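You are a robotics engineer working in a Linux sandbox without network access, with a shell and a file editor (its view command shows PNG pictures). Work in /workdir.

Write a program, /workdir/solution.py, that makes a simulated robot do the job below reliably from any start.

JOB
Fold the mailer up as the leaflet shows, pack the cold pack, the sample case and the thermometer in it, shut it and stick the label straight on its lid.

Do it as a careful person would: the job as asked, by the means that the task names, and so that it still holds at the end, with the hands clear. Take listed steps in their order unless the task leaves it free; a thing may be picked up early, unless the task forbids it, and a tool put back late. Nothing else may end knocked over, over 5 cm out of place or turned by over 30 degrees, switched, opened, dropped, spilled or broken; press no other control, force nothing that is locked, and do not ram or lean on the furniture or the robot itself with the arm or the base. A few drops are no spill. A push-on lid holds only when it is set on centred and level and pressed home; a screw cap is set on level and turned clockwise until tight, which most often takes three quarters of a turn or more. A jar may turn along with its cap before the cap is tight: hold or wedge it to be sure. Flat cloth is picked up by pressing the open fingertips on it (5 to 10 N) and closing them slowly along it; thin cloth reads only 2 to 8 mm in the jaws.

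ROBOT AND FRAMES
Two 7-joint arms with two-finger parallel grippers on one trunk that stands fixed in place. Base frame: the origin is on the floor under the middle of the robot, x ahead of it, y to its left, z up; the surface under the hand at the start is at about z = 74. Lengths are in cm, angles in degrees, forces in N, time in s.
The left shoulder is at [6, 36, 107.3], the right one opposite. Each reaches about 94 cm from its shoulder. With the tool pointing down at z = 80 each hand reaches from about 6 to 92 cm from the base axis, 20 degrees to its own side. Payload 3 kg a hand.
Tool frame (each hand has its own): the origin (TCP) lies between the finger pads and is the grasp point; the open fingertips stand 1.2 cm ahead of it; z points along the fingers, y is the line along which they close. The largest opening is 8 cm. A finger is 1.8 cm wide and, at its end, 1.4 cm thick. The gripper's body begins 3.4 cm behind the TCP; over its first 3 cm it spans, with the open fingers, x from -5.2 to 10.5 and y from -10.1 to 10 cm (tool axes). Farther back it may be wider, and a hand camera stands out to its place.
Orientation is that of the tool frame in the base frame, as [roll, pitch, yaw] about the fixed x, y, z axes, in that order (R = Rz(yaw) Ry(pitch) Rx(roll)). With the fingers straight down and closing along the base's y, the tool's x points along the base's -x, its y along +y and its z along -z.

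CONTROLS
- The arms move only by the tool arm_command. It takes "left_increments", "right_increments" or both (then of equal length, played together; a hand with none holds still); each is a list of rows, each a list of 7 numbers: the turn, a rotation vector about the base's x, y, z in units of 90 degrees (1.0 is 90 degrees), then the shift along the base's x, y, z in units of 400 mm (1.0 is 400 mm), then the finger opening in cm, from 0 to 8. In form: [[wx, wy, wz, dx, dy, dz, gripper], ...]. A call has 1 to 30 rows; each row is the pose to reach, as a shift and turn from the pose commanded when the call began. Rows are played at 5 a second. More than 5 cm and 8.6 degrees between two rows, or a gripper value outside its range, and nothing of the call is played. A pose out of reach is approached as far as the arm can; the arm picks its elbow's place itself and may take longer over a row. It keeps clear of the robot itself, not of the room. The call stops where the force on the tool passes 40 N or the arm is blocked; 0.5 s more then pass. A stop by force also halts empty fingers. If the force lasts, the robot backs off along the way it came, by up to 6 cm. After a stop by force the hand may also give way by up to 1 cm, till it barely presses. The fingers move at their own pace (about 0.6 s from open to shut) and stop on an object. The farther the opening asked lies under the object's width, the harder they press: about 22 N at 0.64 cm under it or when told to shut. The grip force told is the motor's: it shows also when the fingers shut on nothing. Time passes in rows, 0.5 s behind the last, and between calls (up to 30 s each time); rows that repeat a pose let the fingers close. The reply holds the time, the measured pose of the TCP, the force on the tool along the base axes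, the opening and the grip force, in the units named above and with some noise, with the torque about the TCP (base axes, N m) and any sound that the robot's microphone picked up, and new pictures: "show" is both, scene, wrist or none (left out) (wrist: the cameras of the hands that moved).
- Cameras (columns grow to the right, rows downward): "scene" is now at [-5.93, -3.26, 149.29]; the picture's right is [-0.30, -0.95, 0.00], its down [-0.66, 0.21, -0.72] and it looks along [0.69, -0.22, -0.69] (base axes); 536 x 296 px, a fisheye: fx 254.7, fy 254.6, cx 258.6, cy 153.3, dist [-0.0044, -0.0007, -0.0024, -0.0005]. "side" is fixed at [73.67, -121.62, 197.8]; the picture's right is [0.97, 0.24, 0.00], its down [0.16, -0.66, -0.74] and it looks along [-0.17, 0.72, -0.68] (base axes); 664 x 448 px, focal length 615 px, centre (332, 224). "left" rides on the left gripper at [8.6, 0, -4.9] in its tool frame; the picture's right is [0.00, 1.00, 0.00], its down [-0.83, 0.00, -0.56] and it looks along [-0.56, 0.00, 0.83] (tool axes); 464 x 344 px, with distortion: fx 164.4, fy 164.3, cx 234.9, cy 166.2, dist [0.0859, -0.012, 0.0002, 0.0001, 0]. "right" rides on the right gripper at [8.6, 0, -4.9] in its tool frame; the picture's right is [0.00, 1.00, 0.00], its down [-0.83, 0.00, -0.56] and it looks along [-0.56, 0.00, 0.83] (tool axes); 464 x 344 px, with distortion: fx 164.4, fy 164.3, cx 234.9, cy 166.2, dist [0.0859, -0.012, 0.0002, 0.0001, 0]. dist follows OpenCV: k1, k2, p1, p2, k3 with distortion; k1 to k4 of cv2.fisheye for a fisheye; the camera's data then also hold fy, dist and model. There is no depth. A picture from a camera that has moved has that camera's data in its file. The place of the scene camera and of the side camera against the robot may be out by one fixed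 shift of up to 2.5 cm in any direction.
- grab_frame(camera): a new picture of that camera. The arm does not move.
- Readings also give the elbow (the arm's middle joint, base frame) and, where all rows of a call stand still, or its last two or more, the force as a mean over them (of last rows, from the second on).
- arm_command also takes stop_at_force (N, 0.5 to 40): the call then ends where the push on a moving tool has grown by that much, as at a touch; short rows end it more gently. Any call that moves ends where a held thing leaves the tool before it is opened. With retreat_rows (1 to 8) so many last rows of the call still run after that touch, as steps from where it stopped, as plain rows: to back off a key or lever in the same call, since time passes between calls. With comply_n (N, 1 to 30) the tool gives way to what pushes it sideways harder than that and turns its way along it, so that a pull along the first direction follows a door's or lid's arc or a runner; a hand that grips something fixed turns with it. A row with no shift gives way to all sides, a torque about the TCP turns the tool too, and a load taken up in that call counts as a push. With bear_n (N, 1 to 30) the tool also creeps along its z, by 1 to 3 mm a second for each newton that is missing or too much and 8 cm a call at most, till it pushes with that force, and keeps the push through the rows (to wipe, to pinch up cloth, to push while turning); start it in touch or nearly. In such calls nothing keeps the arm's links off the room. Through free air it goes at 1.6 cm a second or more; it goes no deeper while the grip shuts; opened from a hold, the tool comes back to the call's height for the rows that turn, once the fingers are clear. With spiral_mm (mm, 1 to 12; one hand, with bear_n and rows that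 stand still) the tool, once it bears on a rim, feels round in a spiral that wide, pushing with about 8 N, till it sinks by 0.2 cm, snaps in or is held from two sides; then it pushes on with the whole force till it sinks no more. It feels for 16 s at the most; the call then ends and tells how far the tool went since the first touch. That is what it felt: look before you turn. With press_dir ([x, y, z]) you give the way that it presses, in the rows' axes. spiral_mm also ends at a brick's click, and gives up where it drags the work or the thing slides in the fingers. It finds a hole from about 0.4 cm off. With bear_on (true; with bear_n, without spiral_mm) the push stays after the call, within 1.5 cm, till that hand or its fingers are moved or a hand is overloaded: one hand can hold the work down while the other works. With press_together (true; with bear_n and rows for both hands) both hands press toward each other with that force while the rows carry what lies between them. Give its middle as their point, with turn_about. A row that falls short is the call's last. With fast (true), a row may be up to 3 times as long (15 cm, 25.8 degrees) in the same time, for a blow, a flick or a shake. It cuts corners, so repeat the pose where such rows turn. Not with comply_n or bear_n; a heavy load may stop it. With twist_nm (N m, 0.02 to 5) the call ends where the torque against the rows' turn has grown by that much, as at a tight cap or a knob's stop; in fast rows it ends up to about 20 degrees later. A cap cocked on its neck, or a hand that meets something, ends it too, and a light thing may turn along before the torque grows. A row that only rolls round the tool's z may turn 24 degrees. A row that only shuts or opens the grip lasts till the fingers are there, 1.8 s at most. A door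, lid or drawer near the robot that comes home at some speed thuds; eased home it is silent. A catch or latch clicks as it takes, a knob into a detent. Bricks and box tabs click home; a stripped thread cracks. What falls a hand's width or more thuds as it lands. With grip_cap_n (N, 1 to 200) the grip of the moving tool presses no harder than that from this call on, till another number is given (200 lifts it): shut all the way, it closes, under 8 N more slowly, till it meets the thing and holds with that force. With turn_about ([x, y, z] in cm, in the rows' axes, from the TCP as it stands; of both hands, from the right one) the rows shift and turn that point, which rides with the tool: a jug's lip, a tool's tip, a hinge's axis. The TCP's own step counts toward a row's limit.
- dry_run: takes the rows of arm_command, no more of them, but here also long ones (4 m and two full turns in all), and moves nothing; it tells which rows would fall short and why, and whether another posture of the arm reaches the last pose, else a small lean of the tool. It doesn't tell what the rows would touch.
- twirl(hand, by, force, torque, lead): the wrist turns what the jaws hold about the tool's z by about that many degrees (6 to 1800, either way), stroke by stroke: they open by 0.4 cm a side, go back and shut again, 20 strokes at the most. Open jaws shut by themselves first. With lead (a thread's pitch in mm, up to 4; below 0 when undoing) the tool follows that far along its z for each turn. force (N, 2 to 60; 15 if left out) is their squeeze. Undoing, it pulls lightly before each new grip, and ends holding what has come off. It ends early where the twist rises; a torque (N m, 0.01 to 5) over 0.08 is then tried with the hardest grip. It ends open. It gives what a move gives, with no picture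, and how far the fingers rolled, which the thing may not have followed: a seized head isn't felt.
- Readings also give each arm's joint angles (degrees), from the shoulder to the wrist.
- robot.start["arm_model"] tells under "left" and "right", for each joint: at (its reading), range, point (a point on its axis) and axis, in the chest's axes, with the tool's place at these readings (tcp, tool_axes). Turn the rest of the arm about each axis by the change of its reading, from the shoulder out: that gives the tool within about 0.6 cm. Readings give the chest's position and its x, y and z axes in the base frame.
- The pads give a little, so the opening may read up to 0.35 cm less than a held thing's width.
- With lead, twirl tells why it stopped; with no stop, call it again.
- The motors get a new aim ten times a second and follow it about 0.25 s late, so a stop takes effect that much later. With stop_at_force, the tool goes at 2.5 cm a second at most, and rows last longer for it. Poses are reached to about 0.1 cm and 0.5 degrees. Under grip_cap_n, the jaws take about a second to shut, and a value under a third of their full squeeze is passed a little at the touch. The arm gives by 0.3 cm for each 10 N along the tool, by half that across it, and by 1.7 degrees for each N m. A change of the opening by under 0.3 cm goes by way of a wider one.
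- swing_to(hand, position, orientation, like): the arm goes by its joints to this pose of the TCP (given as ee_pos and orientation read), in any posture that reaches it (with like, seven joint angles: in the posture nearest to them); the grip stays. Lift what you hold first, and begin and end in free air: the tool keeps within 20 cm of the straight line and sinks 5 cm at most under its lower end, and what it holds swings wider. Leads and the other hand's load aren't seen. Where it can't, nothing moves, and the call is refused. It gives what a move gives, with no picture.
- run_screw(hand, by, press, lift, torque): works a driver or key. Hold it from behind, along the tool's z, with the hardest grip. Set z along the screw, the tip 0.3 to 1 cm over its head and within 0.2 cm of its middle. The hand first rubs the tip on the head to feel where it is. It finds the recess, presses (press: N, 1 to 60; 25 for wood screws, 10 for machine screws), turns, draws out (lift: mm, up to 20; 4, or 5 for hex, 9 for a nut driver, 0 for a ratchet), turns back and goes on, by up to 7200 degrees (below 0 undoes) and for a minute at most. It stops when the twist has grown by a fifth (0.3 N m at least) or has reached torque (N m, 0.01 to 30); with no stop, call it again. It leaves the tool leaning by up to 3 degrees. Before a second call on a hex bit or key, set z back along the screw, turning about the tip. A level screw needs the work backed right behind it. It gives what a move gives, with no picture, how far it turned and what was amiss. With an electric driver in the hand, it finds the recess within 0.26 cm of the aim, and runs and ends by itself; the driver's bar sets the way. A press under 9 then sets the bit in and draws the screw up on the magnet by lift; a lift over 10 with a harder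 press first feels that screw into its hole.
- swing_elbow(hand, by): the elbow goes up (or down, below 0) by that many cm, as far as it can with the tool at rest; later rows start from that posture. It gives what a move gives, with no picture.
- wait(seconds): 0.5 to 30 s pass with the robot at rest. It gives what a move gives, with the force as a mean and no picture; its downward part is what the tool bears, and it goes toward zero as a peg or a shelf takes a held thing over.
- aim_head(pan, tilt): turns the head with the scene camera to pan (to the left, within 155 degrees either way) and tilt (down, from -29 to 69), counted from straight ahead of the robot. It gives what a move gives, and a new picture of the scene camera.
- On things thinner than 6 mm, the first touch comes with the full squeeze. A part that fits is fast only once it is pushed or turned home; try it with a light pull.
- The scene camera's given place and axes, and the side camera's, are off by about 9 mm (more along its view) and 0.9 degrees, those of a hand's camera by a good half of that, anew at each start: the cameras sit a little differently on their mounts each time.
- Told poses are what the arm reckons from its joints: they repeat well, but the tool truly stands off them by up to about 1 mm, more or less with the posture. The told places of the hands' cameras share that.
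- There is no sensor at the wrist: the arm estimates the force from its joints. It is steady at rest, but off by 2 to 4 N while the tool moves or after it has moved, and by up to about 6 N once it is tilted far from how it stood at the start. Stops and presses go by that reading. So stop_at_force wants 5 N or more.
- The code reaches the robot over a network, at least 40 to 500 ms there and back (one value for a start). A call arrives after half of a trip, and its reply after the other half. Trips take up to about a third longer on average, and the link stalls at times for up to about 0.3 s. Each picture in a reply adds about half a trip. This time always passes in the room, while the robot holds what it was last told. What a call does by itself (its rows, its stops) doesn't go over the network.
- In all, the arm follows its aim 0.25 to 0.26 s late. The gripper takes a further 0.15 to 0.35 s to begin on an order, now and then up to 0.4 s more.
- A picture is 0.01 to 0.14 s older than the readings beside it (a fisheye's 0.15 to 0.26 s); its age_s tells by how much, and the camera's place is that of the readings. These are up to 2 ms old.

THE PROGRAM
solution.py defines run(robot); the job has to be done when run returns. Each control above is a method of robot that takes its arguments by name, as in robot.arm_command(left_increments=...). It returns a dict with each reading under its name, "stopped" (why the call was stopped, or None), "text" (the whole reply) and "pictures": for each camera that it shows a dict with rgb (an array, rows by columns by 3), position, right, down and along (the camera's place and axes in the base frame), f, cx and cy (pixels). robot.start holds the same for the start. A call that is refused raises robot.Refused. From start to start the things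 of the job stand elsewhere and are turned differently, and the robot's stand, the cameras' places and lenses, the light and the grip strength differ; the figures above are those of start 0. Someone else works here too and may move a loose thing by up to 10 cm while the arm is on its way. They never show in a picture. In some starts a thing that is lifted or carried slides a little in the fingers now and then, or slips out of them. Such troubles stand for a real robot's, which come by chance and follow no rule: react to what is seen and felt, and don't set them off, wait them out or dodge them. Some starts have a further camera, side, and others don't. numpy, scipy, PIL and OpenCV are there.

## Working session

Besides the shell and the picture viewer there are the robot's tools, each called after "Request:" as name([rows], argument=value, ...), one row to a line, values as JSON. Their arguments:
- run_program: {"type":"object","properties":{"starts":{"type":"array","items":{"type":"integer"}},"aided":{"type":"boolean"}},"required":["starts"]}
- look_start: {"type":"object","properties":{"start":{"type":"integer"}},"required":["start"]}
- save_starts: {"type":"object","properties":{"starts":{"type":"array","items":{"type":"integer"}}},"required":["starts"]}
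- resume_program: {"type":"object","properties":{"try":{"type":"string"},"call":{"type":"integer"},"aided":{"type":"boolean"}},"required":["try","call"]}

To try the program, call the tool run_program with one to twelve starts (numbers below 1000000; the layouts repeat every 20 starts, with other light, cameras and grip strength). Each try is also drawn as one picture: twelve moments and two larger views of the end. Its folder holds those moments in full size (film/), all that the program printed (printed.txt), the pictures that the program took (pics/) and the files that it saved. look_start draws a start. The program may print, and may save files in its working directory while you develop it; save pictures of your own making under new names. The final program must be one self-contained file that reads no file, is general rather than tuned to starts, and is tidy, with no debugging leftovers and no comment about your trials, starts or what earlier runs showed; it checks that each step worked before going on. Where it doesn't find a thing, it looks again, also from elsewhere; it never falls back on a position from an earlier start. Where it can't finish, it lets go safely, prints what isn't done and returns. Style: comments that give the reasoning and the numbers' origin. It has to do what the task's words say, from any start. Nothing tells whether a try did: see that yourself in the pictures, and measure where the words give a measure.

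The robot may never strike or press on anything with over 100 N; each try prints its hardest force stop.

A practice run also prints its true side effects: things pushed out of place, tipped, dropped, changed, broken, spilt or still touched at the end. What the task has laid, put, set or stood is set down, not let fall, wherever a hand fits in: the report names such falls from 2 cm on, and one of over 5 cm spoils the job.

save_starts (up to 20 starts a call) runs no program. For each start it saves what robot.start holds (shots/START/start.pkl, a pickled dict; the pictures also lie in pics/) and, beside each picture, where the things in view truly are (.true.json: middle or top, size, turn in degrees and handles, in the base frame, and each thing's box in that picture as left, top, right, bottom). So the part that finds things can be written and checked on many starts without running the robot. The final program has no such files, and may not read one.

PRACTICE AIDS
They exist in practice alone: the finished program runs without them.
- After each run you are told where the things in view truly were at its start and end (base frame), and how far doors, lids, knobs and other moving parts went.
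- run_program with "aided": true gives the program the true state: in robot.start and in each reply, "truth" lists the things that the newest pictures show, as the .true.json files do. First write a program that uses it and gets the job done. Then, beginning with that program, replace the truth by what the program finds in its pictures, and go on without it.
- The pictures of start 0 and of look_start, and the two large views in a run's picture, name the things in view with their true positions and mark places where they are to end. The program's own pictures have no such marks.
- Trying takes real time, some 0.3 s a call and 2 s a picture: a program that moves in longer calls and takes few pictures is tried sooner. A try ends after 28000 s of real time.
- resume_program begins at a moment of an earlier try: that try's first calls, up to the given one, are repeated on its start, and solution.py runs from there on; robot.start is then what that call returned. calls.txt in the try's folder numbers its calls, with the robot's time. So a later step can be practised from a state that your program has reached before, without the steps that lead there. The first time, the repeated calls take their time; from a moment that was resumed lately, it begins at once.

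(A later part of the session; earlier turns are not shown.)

```bash
cd /workdir; python3 -c "
import json,glob,pickle
for s in range(20):
    d=pickle.load(open(f'shots/{s}/start.pkl','rb'))
    T={}
    for f in glob.glob(f'shots/{s}/pics/*.true.json'):
        for t in json.load(open(f))['things']:
            t.pop('box',None);T[t['name']]=t
    print(s, ' | '.join(f\"{n[:9]} {t['centre'][:2]} {t['yaw']:.0f}\" for n,t in T.items() if 'moves' not in t and 'centre' in t), T['mailer']['size'],T['mailer']['foot_top_z'], [ (c,round(p['f'])) for c,p in d['pictures'].items()])
"
python3 -c "
from PIL import Image
import glob
for k in range(2):
  W=Image.new('RGB',(664*3,448*4))
  for i in range(10):
    s=k*10+i
    W.paste(Image.open(f'/workdir/shots/{s}/pics/000_side.png'),((i%3)*664,(i//3)*448))
  W.save(f'/workdir/pics/all{k}.png')
"
```

```text
0 mailer [49.9, 4.4] 162 | cold pack [59.8, 40.0] -135 | sample ca [45.7, 44.7] -59 | thermomet [53.7, 23.0] 170 | label [50.3, -37.3] -69 [20.6, 12.8, 0.3] [74.0, 74.3] [('scene', 255), ('right', 164), ('left', 164), ('side', 615)]
1 mailer [39.5, -2.0] -118 | cold pack [60.0, 33.9] 33 | sample ca [40.0, 28.3] -10 | thermomet [44.4, 43.6] 95 | label [51.1, -34.4] -114 | mailer le [84.6, 0.0] -90 | label fee [54.3, -35.8] -114 [20.6, 12.8, 0.3] [74.0, 74.3] [('scene', 255), ('right', 164), ('left', 164), ('side', 601)]
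2 mailer [52.9, -2.4] -90 | cold pack [56.8, 33.9] 95 | sample ca [69.3, 25.7] -29 | thermomet [67.8, 41.1] 145 | label [60.2, -29.9] -124 | label fee [63.1, -31.9] -124 [20.6, 12.8, 0.3] [74.0, 74.3] [('scene', 255), ('right', 164), ('left', 164), ('side', 472)]
3 mailer [53.0, -7.0] 91 | cold pack [58.0, 27.2] -149 | sample ca [40.2, 41.2] -103 | thermomet [38.9, 20.8] -99 | label [35.3, -35.4] -125 | mailer le [77.0, 4.7] -88 [20.6, 12.8, 0.3] [74.0, 74.3] [('scene', 255), ('right', 164), ('left', 164), ('side', 609)]
4 mailer [38.1, -4.2] -112 | cold pack [60.7, 26.3] -154 | sample ca [42.6, 44.2] 91 | thermomet [42.0, 27.4] 145 | label [57.4, -38.0] -80 | label fee [60.9, -37.4] -80 [20.6, 12.8, 0.3] [74.0, 74.3] [('scene', 255), ('right', 164), ('left', 164), ('side', 615)]
5 mailer [37.0, -1.4] -85 | cold pack [48.1, 35.5] -144 | sample ca [34.5, 32.2] -101 | thermomet [57.7, 28.6] -161 | label [60.8, -24.7] -81 [20.6, 12.8, 0.3] [74.0, 74.3] [('scene', 255), ('right', 164), ('left', 164), ('side', 605)]
6 mailer [52.3, -3.5] -109 | cold pack [63.7, 27.9] -93 | sample ca [43.5, 34.8] -151 | thermomet [54.0, 37.6] -82 | label [63.7, -34.1] -110 | label fee [67.0, -35.3] -110 [20.6, 12.8, 0.3] [74.0, 74.3] [('scene', 255), ('right', 164), ('left', 164), ('side', 615)]
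7 mailer [33.6, -3.5] -101 | cold pack [55.7, 29.5] 17 | sample ca [29.1, 49.3] -103 | thermomet [27.1, 37.9] 59 | label [35.0, -34.9] -88 | mailer le [79.6, 0.0] -90 [20.6, 12.8, 0.3] [74.0, 74.3] [('scene', 255), ('right', 164), ('left', 164), ('side', 615)]
8 mailer [37.8, -4.3] -78 | cold pack [33.5, 32.3] 127 | sample ca [51.3, 37.5] -67 | thermomet [43.9, 47.2] -26 | label [60.2, -28.3] -61 | label fee [63.3, -26.6] -61 | mailer le [85.2, 1.9] -90 [20.6, 12.8, 0.3] [74.0, 74.3] [('scene', 255), ('right', 164), ('left', 164), ('side', 529)]
9 mailer [51.7, -2.7] -85 | cold pack [73.6, 22.5] -68 | sample ca [61.6, 32.1] -71 | thermomet [43.3, 40.1] -149 | label [49.9, -40.9] -92 [20.6, 12.8, 0.3] [74.0, 74.3] [('scene', 255), ('right', 164), ('left', 164), ('side', 615)]
10 mailer [38.2, -2.8] -74 | cold pack [55.1, 36.8] 100 | sample ca [37.5, 39.7] 101 | thermomet [56.4, 26.3] -95 | label [48.1, -34.9] -103 [20.6, 12.8, 0.3] [74.0, 74.3] [('scene', 255), ('right', 164), ('left', 164), ('side', 615)]
11 mailer [38.5, 5.9] -60 | cold pack [44.0, 33.1] 166 | sample ca [34.6, 38.7] -167 | thermomet [25.6, 40.4] -44 | label [31.8, -35.0] -129 | mailer le [79.6, 0.0] -90 [20.6, 12.8, 0.3] [74.0, 74.3] [('scene', 255), ('right', 164), ('left', 164), ('side', 515)]
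12 mailer [39.2, 4.1] -113 | cold pack [48.1, 34.2] 38 | sample ca [38.7, 44.4] 85 | thermomet [49.7, 47.3] 38 | label [61.5, -30.8] -80 [20.6, 12.8, 0.3] [74.0, 74.3] [('scene', 255), ('right', 164), ('left', 164), ('side', 547)]
13 mailer [43.9, 5.8] -85 | cold pack [42.1, 35.6] 172 | sample ca [30.3, 25.2] 161 | thermomet [52.6, 39.3] -133 | label [47.6, -39.2] -97 [20.6, 12.8, 0.3] [74.0, 74.3] [('scene', 255), ('right', 164), ('left', 164), ('side', 495)]
14 mailer [47.9, 1.3] -91 | cold pack [53.4, 35.4] -168 | sample ca [60.3, 22.5] -105 | thermomet [62.5, 43.3] 110 | label [47.3, -37.3] -74 [20.6, 12.8, 0.3] [74.0, 74.3] [('scene', 255), ('right', 164), ('left', 164), ('side', 516)]
15 mailer [43.1, 4.5] -105 | cold pack [59.8, 37.4] 39 | sample ca [64.6, 23.7] -110 | thermomet [41.9, 34.2] -122 | label [47.5, -34.5] -84 | label fee [51.0, -34.1] -84 [20.6, 12.8, 0.3] [74.0, 74.3] [('scene', 255), ('right', 164), ('left', 164), ('side', 600)]
16 mailer [37.5, -0.7] -99 | cold pack [47.4, 38.6] 95 | sample ca [30.0, 33.9] 149 | thermomet [27.8, 22.0] 90 | label [32.4, -32.3] -129 [20.6, 12.8, 0.3] [74.0, 74.3] [('scene', 255), ('right', 164), ('left', 164), ('side', 532)]
17 mailer [47.5, -1.2] -70 | cold pack [67.7, 24.8] 178 | sample ca [53.7, 24.8] 3 | thermomet [58.0, 44.5] -56 | label [53.7, -39.0] -79 [20.6, 12.8, 0.3] [74.0, 74.3] [('scene', 255), ('right', 164), ('left', 164), ('side', 573)]
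18 mailer [39.9, 3.3] -88 | cold pack [38.3, 47.2] 113 | sample ca [56.4, 30.2] 134 | thermomet [36.6, 33.5] 62 | label [60.3, -27.2] -114 | mailer le [83.6, -1.7] -92 | label fee [63.5, -28.6] -114 [20.6, 12.8, 0.3] [74.0, 74.3] [('scene', 255), ('right', 164), ('left', 164), ('side', 615)]
19 mailer [49.8, 7.0] -84 | cold pack [70.9, 37.6] -28 | sample ca [59.8, 30.5] 37 | thermomet [44.7, 43.9] -53 | label [62.3, -24.2] -95 | label fee [65.9, -24.5] -95 [20.6, 12.8, 0.3] [74.0, 74.3] [('scene', 255), ('right', 164), ('left', 164), ('side', 615)]
```

View /workdir/pics/all0.png

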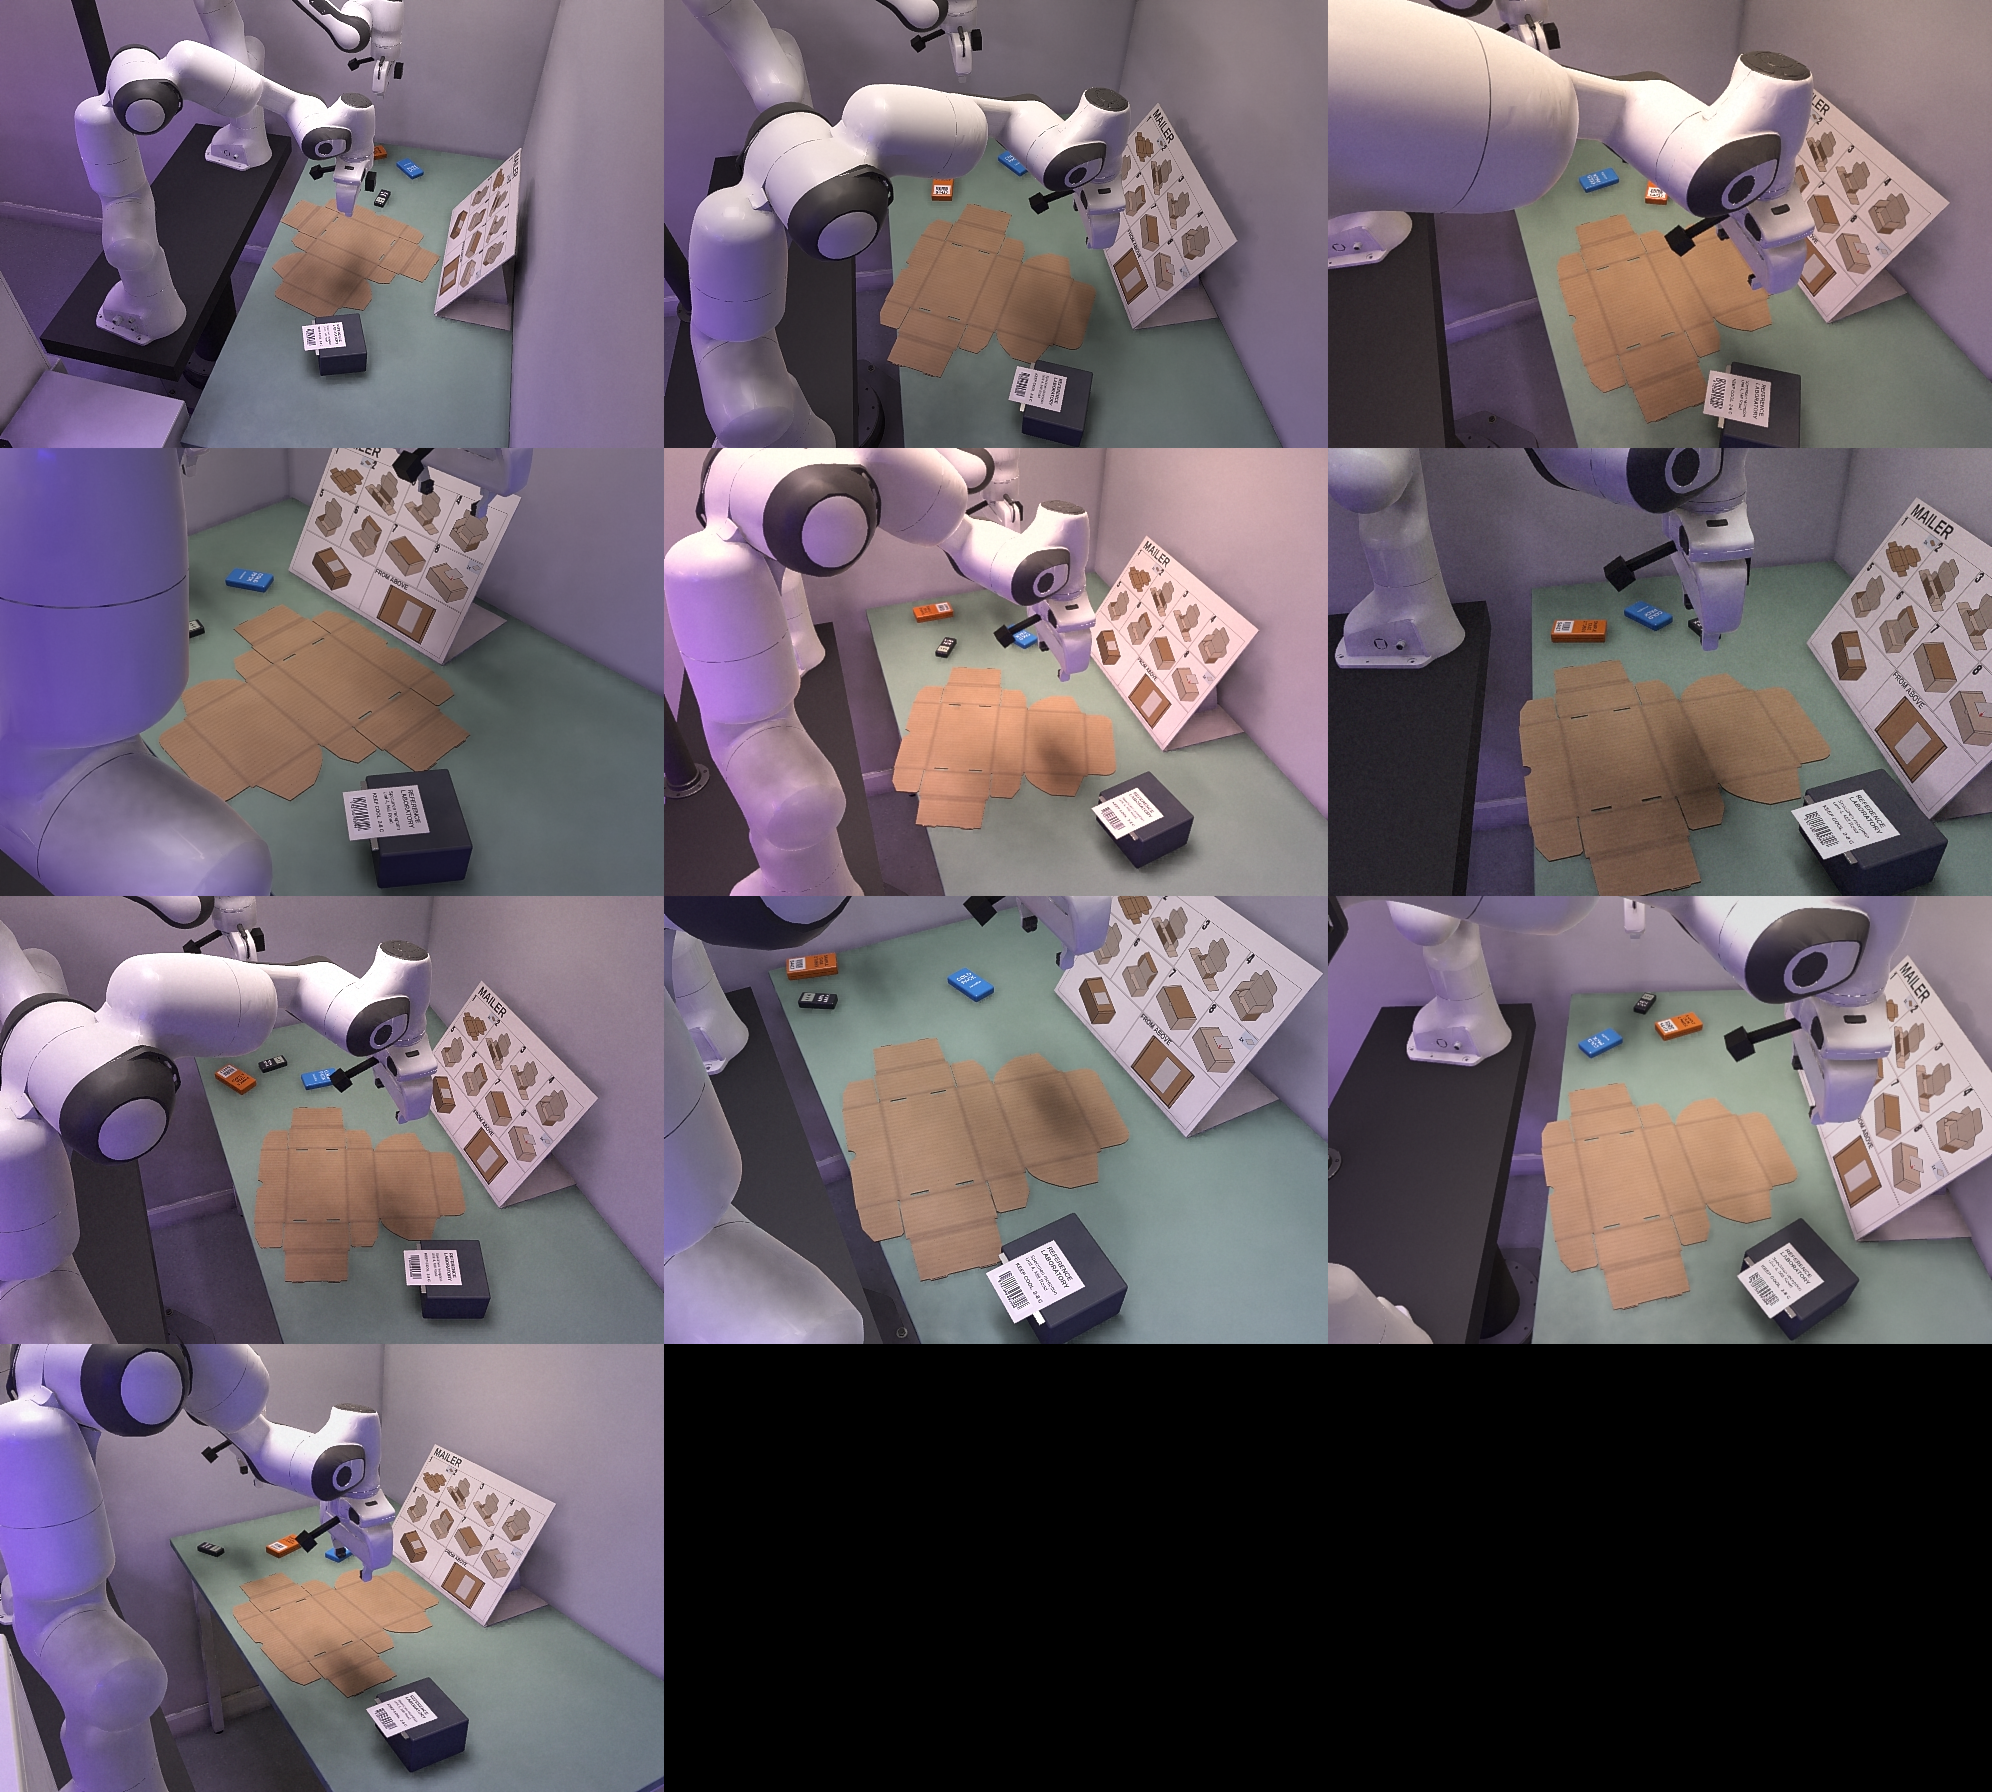

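View /workdir/pics/all1.png

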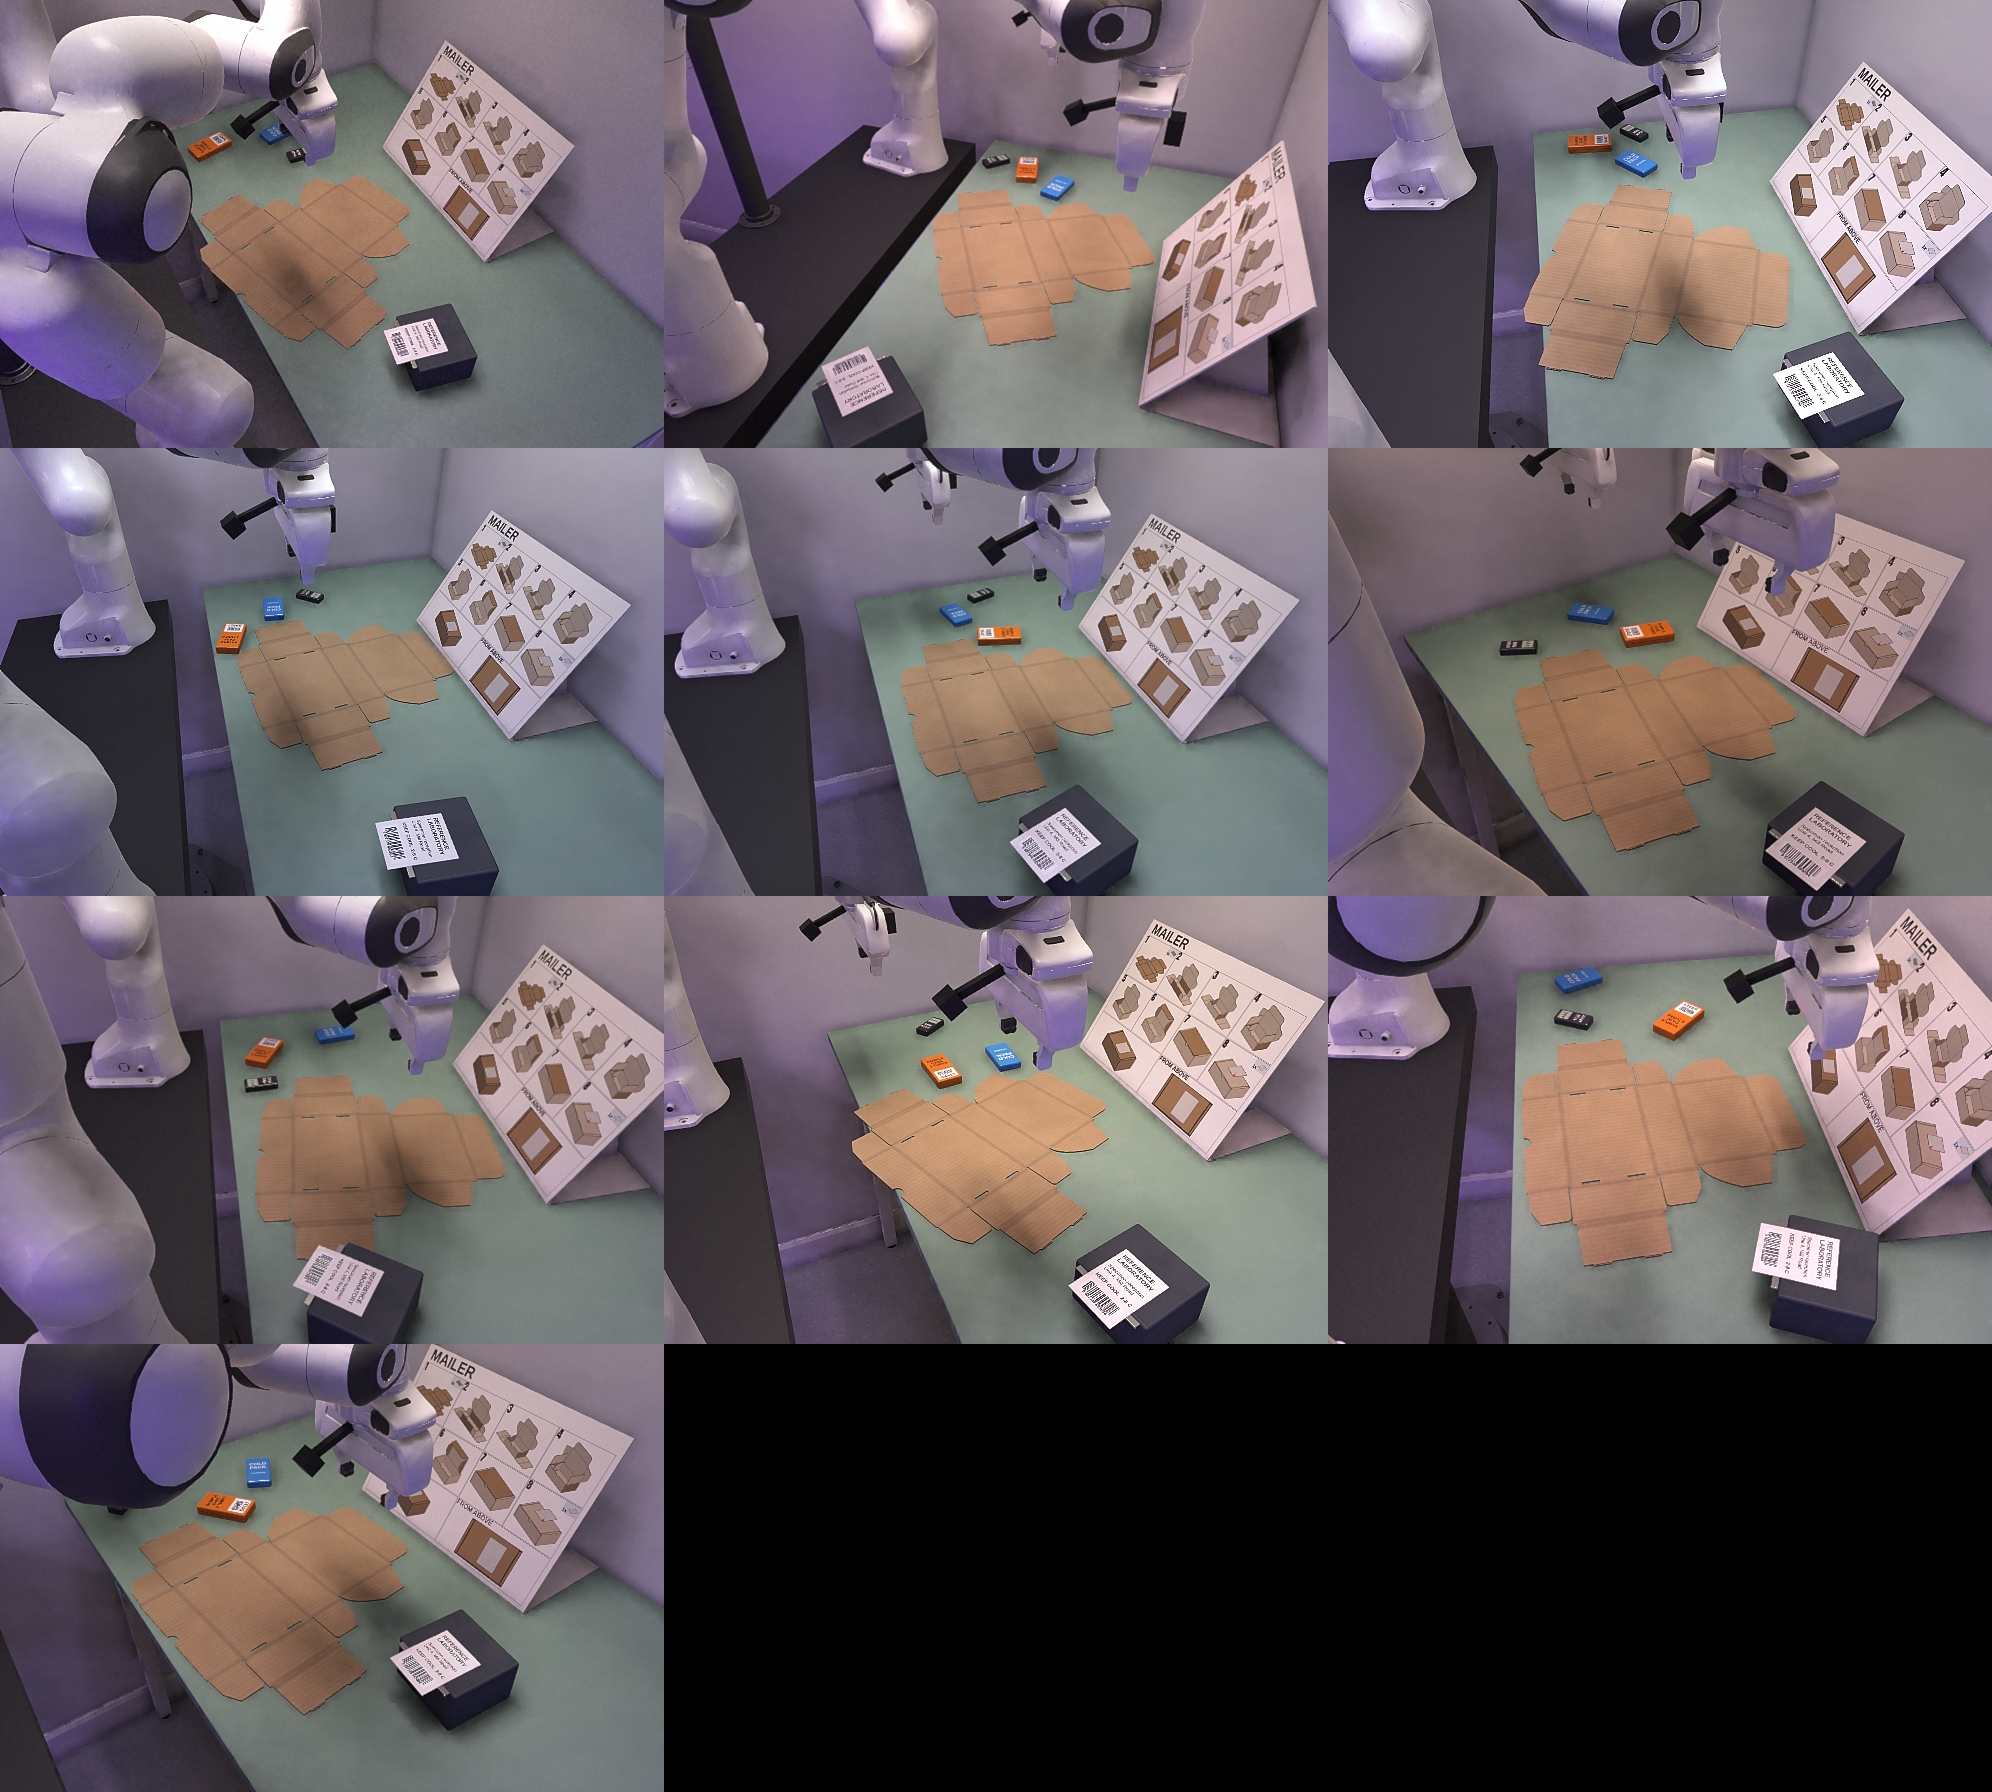

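```bash
mkdir -p /workdir/dev && cd /workdir && cat > solution.py <<'EOF'
import numpy as np, json, pickle
from scipy.spatial.transform import Rotation as Rot
DOWN=np.diag([-1.,1,-1])
def rot(ax,deg): 
    ax=np.array(ax,float); return Rot.from_rotvec(ax/np.linalg.norm(ax)*np.radians(deg)).as_matrix()
def run(robot):
    s=robot.start
    P={h:np.array(s[h+'_ee_pos']) for h in('left','right')}
    R={h:Rot.from_euler('xyz',s[h+'_orientation'],degrees=True).as_matrix() for h in P}
    T={}
    def note(r):
        for t in r.get('truth',[]) or []:
            T[t['name']]=t
    def go(h,p,r,g=8,show='wrist'):
        d=np.array(p)-P[h]; w=Rot.from_matrix(r@R[h].T).as_rotvec(degrees=True)
        n=int(max(np.linalg.norm(d)/4,np.linalg.norm(w)/8,1))+1
        rows=[list(w*k/n/90)+list(d*k/n/40)+[g] for k in range(1,n+1)]
        rows.append(rows[-1])
        out=robot.arm_command(**{h+'_increments':rows},show=show)
        P[h]=np.array(p,float);R[h]=r
        print(out['text'][:1500] if len(T)<1 else (out[h+'_ee_pos'],out['stopped']))
        note(out)
        return out
    print(type(s.get('truth')), [m for m in dir(robot) if not m.startswith('_')])
    Rl=rot([0,1,0],-20)@DOWN
    for y in (-10,10):
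        for (x,z) in ((73,101),(68,93),(63,87)):
            go('right',[x,y,z],Rl)
    Rd=rot([0,1,0],34)@DOWN
    for p in ([38,-3,100],[50,-3,100],[36,-15,86],[38,10,86],[55,-15,86],[55,5,86],[30,-3,84]):
        go('right',p,Rd)
    go('right',[38,-35,95],Rd)
    go('right',[26,-35,88],rot([0,1,0],-10)@DOWN)
    go('right',[30,-45,105],DOWN)
    go('left',[40,38,95],Rd)
    note(robot.aim_head(pan=0,tilt=55))
    note(robot.grab_frame(camera='side'))
    for n,t in T.items(): print(t)
EOF
```

```text
(no output)
```

Request:
run_program(starts=[7], aided=true)

```text
start 7: the program ran to its end; ended at 42 s after 19 calls; force stops 0; side effects: none; picture: runs/003_start7/film.png
truly, at the start (base frame, cm): mailer middle [33.6, -3.5, 74.1], turned -101.0 degrees; cold pack middle [55.7, 29.5, 74.9], turned 17.0 degrees; mailer inside top [34.0, -3.5, 74.3], turned -101.0 degrees; sample case middle [29.1, 49.3, 75.0], turned -103.0 degrees; thermometer middle [27.1, 37.9, 74.8], turned 59.0 degrees; label middle [35.0, -34.9, 81.5], turned -88.0 degrees; mailer lid middle [52.2, -7.0, 74.1], turned to -0.0 degrees (shut 90.0, open 0.0); mailer left lid wing middle [54.5, 4.3, 74.1], turned to 0.0 degrees (shut 90.0, open 0.0); mailer back wall middle [43.0, -5.3, 74.1], turned to -0.0 degrees (shut 90.0, open 0.0); mailer tuck flap middle [61.1, -8.7, 74.1], turned to -0.0 degrees (shut 90.0, open 0.0); mailer left back ear middle [45.3, 7.4, 74.1], turned to 0.0 degrees (shut 90.0, open 0.0); mailer right lid wing middle [50.2, -18.4, 74.1], turned to 0.0 degrees (shut 90.0, open 0.0); mailer leaflet middle [79.6, 0.0, 87.3], turned -90.0 degrees; mailer left inner wall middle [37.5, 16.6, 74.1], turned to 0.0 degrees (shut 90.0, open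 0.0); mailer right back ear middle [40.5, -17.9, 74.1], turned to 0.0 degrees (shut 90.0, open 0.0); mailer left outer wall middle [36.2, 9.8, 74.1], turned to 0.0 degrees (shut 90.0, open 0.0)
truly, at the end (base frame, cm): mailer middle [33.6, -3.5, 74.1], turned -101.0 degrees; cold pack middle [55.7, 29.5, 74.9], turned 17.0 degrees; mailer inside top [34.0, -3.5, 74.3], turned -101.0 degrees; sample case middle [29.1, 49.3, 75.0], turned -103.0 degrees; thermometer middle [27.1, 37.9, 74.8], turned 59.0 degrees; label middle [35.0, -34.9, 81.5], turned -88.0 degrees; mailer left inner wall middle [37.5, 16.6, 74.1], turned to 0.0 degrees (shut 90.0, open 0.0); label feeder middle [38.6, -34.8, 77.7], turned -88.0 degrees; mailer left wall top middle [36.8, 13.2, 74.1], turned to 0.0 degrees (shut 90.0, open 0.0); mailer left outer wall middle [36.2, 9.8, 74.1], turned to 0.0 degrees (shut 90.0, open 0.0); mailer left front ear middle [26.8, 11.0, 74.1], turned to -0.0 degrees (shut 90.0, open 0.0); mailer left back ear middle [45.3, 7.4, 74.1], turned to 0.0 degrees (shut 90.0, open 0.0); mailer right inner wall middle [29.8, -23.5, 74.1], turned to 0.0 degrees (shut 90.0, open 0.0); mailer right wall top middle [30.4, -20.1, 74.1], turned to 0.0 degrees (shut 90.0, open 0.0); mailer left lid wing middle [54.5, 4.3, 74.1], turned to 0.0 degrees (shut 90.0, open 0.0); mailer right back ear middle [40.5, -17.9, 74.1], turned to 0.0 degrees (shut 90.0, open 0.0)
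truly, parts that move: mailer lid turns from 90 (shut) to 0 (open) degrees: -0 at the start, -0 to -0 on the way, -0 at the end; mailer left lid wing turns from 90 (shut) to 0 (open) degrees: 0 at the start, 0 to 0 on the way, 0 at the end; mailer back wall turns from 90 (shut) to 0 (open) degrees: -0 at the start, -0 to -0 on the way, -0 at the end; mailer tuck flap turns from 90 (shut) to 0 (open) degrees: -0 at the start, -0 to -0 on the way, -0 at the end; mailer left back ear turns from 90 (shut) to 0 (open) degrees: 0 at the start, 0 to 0 on the way, 0 at the end; mailer right lid wing turns from 90 (shut) to 0 (open) degrees: 0 at the start, 0 to 0 on the way, 0 at the end; mailer left inner wall turns from 90 (shut) to 0 (open) degrees: 0 at the start, 0 to 0 on the way, 0 at the end; mailer right back ear turns from 90 (shut) to 0 (open) degrees: 0 at the start, 0 to 0 on the way, 0 at the end
': 0.0, 'shut_open': [90.0, 0.0]}
{'name': 'mailer right lid wing', 'centre': [50.2, -18.4, 74.1], 'handles': [[51.1, -20.9, 74.1]], 'moves': 'turns', 'axis': [-0.98, 0.19, 0.0], 'pivot': [50.3, -16.0, 74.1], 'now': 0.0, 'shut_open': [90.0, 0.0]}
{'name': 'mailer left wall top', 'centre': [36.8, 13.2, 74.1], 'moves': 'turns', 'axis': [0.98, -0.19, 0.0], 'pivot': [36.8, 12.9, 74.1], 'now': 0.0, 'shut_open': [90.0, 0.0]}
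{'name': 'mailer left outer wall', 'centre': [36.2, 9.8, 74.1], 'moves': 'turns', 'axis': [0.98, -0.19, 0.0], 'pivot': [35.6, 6.7, 74.1], 'now': 0.0, 'shut_open': [90.0, 0.0]}
{'name': 'mailer back wall', 'centre': [43.0, -5.3, 74.1], 'moves': 'turns', 'axis': [-0.19, -0.98, 0.0], 'pivot': [39.9, -4.7, 74.1], 'now': -0.0, 'shut_open': [90.0, 0.0]}
{'name': 'mailer left front ear', 'centre': [26.8, 11.0, 74.1], 'handles': [[27.6, 13.2, 74.1]], 'moves': 'turns', 'axis': [0.98, -0.19, 0.0], 'pivot': [26.1, 8.2, 74.1], 'now': -0.0, 'shut_open': [90.0, 0.0]}
{'name': 'mailer left back ear', 'centre': [45.3, 7.4, 74.1], 'handles': [[45.4, 9.8, 74.1]], 'moves': 'turns', 'axis': [0.98, -0.19, 0.0], 'pivot': [45.0, 4.5, 74.1], 'now': 0.0, 'shut_open': [90.0, 0.0]}
{'name': 'mailer right back ear', 'centre': [40.5, -17.9, 74.1], 'handles': [[39.6, -20.1, 74.1]], 'moves': 'turns', 'axis': [-0.98, 0.19, 0.0], 'pivot': [41.2, -15.1, 74.1], 'now': 0.0, 'shut_open': [90.0, 0.0]}
{'name': 'mailer right outer wall', 'centre': [31.1, -16.7, 74.1], 'moves': 'turns', 'axis': [-0.98, 0.19, 0.0], 'pivot': [31.7, -13.6, 74.1], 'now': 0.0, 'shut_open': [90.0, 0.0]}
{'name': 'label feeder', 'centre': [38.6, -34.8, 77.7], 'size': [12.0, 11.8, 7.5], 'yaw': -88.0, 'tilt': 0, 'foot_top_z': [74.0, 81.5]}
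{'name': 'mailer front wall', 'centre': [24.3, -1.7, 74.1], 'moves': 'turns', 'axis': [0.19, 0.98, 0.0], 'pivot': [27.3, -2.2, 74.1], 'now': 0.0, 'shut_open': [90.0, 0.0]}
{'name': 'mailer right wall top', 'centre': [30.4, -20.1, 74.1], 'moves': 'turns', 'axis': [-0.98, 0.19, 0.0], 'pivot': [30.5, -19.8, 74.1], 'now': 0.0, 'shut_open': [90.0, 0.0]}
{'name': 'mailer right inner wall', 'centre': [29.8, -23.5, 74.1], 'handles': [[29.3, -25.8, 74.1]], 'moves': 'turns', 'axis': [-0.98, 0.19, 0.0], 'pivot': [30.4, -20.5, 74.1], 'now': 0.0, 'shut_open': [90.0, 0.0]}
{'name': 'mailer right front ear', 'centre': [21.9, -14.3, 74.1], 'handles': [[21.9, -16.7, 74.1]], 'moves': 'turns', 'axis': [-0.98, 0.19, 0.0], 'pivot': [22.3, -11.4, 74.1], 'now': -0.0, 'shut_open': [90.0, 0.0]}
```

```bash
cd /workdir; ls runs/003_start7 runs/003_start7/pics | head -70; head -c 2500 runs/003_start7/printed.txt; cat runs/003_start7/calls.txt | cut -c1-200 | head -5
cat > dev/mont.py <<'EOF'
import sys
from PIL import Image
def mont(files,out,cols=3,scale=1.0,rot=0):
    ims=[Image.open(f).convert('RGB') for f in files]
    ims=[i.rotate(rot).resize((int(i.width*scale),int(i.height*scale)),Image.LANCZOS) for i in ims]
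    w=max(i.width for i in ims);h=max(i.height for i in ims)
    W=Image.new('RGB',(w*min(cols,len(ims)),h*((len(ims)+cols-1)//cols)))
    for k,i in enumerate(ims): W.paste(i,((k%cols)*w,(k//cols)*h))
    W.save(out)
if __name__=='__main__':
    mont(sys.argv[5:],sys.argv[1],int(sys.argv[2]),float(sys.argv[3]),int(sys.argv[4]))
EOF
python3 dev/mont.py pics/m.png 2 2 180 $(ls runs/003_start7/pics/00[1-6]_right.png)
```

```text
runs/003_start7:
calls.txt
film
film.png
pics
printed.txt
solution.py

runs/003_start7/pics:
000_left.json
000_left.png
000_right.json
000_right.png
000_scene.json
000_scene.png
000_side.json
000_side.png
001_right.json
001_right.png
002_right.json
002_right.png
003_right.json
003_right.png
005_right.json
005_right.png
006_right.json
006_right.png
007_right.json
007_right.png
009_right.json
009_right.png
010_right.json
010_right.png
011_right.json
011_right.png
013_right.json
013_right.png
014_right.json
014_right.png
016_right.json
016_right.png
017_right.json
017_right.png
018_right.json
018_right.png
020_right.json
020_right.png
021_right.json
021_right.png
023_left.json
023_left.png
024_scene.json
024_scene.png
025_side.json
025_side.png
<class 'list'> ['Refused', 'start']
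clock: 2.1
left_ee_pos: [40.02, 34.28, 105.38]
left_orientation: [179.9, 0.1, -180.0]
left_contact_force: [-0.6, -0.7, -0.8]
left_torque: [-0.13, 0.08, 0.09]
left_opening: 7.99
left_grip_force: 0.1
left_joint angles: [2.5, -36.8, 0.4, 155.9, 0.2, 60.9, 2.8]
left_elbow: [-6.32, 36.5, 137.51]
right_ee_pos: [73.04, -10.08, 100.99]
right_orientation: [-180.0, 20.1, 179.9]
right_contact_force: [0.4, -0.1, 0.5]
right_torque: [-0.08, 0.17, 0.09]
right_opening: 7.99
right_grip_force: 0.0
right_joint angles: [24.3, 24.5, -2.4, 99.8, -10.8, 37.6, 29.9]
right_elbow: [24.91, -27.8, 132.61]
right joints allow a turn about the tool's z of: [120.0, -260.0]
chest position: [0.02, 0.0, 107.31]
chest axes: [[1.0, 0.0, -0.0001], [0.0, 1.0, 0.0], [0.0001, 0.0, 1.0]]
head pan, tilt: [17.3, 59.0]
([68.01, -10.0, 92.99], None)
([63.03, -9.99, 86.99], None)
([72.97, 10.01, 100.95], None)
([67.97, 10.02, 92.98], None)
([63.01, 10.01, 86.97], None)
([38.07, -2.97, 100.05], None)
([49.97, -3.05, 99.98], None)
([36.03, -14.96, 86.02], None)
([38.0, 10.03, 85.95], None)
([55.02, -15.01, 86.0], None)
([54.98, 5.0, 85.97], None)
([29.99, -3.03, 84.03], None)
([37.95, -35.0, 94.98], None)
([29.92, -35.01, 90.23], None)
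([33.86, -44.99, 107.24], None)
([39.95, 38.03, 94.95], None)
{'name': 'mailer', 'centre': [33.6, -3.5, 74.1], 'size': [20.6, 12.8, 0.3], 'yaw': -101.0, 'tilt': 0, 'foot_top_z': [74.0, 74.3]}
{'name': 'cold pack', 'centre': [55.7, 29.5, 74.9], 'size': [5.0, 9.0, 1.8], 'yaw': 17.0, 'tilt': 0, 'foot_top_z': [74.0, 75.8]}
{'name': 'mailer inside', 'top': [34.0, -3.5, 74.3], 'size': [16.2, 10.1], 'yaw': -101.0}
{'name': 'sample case', 'centre': [29.1, 49.3, 75.0], 'size': [5.2, 10.0, 2.0], 'yaw': -103.0, 'tilt': 0, 'foot_top_z': [74.0, 76.0]}
{'name': 'thermometer', 'centre': [27.1, 37.9, 74.8], 'size': [3.2, 7.0, 1.6], 'yaw': 59.0, 'tilt': 0, 'foot_top_z': [74.0, 75.6]}
{'name': 'label', 'centre': [35.0, -34.9, 81.5], 'size': [7.0, 9.5, 0.0], 'yaw': -88.0, 'tilt': 0, 'foot_top_z': [81.4, 81.6]}
{'name': 'mailer leaflet', 'centre': [79.6, 0.0, 87.3], 'size': [42.0, 19.3, 26.5], 'yaw': -90.0, 'tilt': 0, 'foot_top_z': [74.0, 100.5]}
{'name': 'mailer tuck flap', 'centre': [61.1, -8.7, 74.1], 'handles': [[63.1, -9.1, 74.1]], 'moves': 'turns', 'axis': [-0.19, -0.98, 0.0], 'pivot': [58.3, -8.2, 74.1], 'now': -0.0, 'shut_open': [90.0, 0.0]}
{'name': 'mailer lid', 'centre': [52.2, -7.0, 74.1], 'moves': 'turns', 'axis': [-0.19, -0.98, 0.0], 'pivot': 1 2.1 s arm_command
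2 3.8 s arm_command
3 5.3 s arm_command
4 7.7 s arm_command
5 9.4 s arm_command
```

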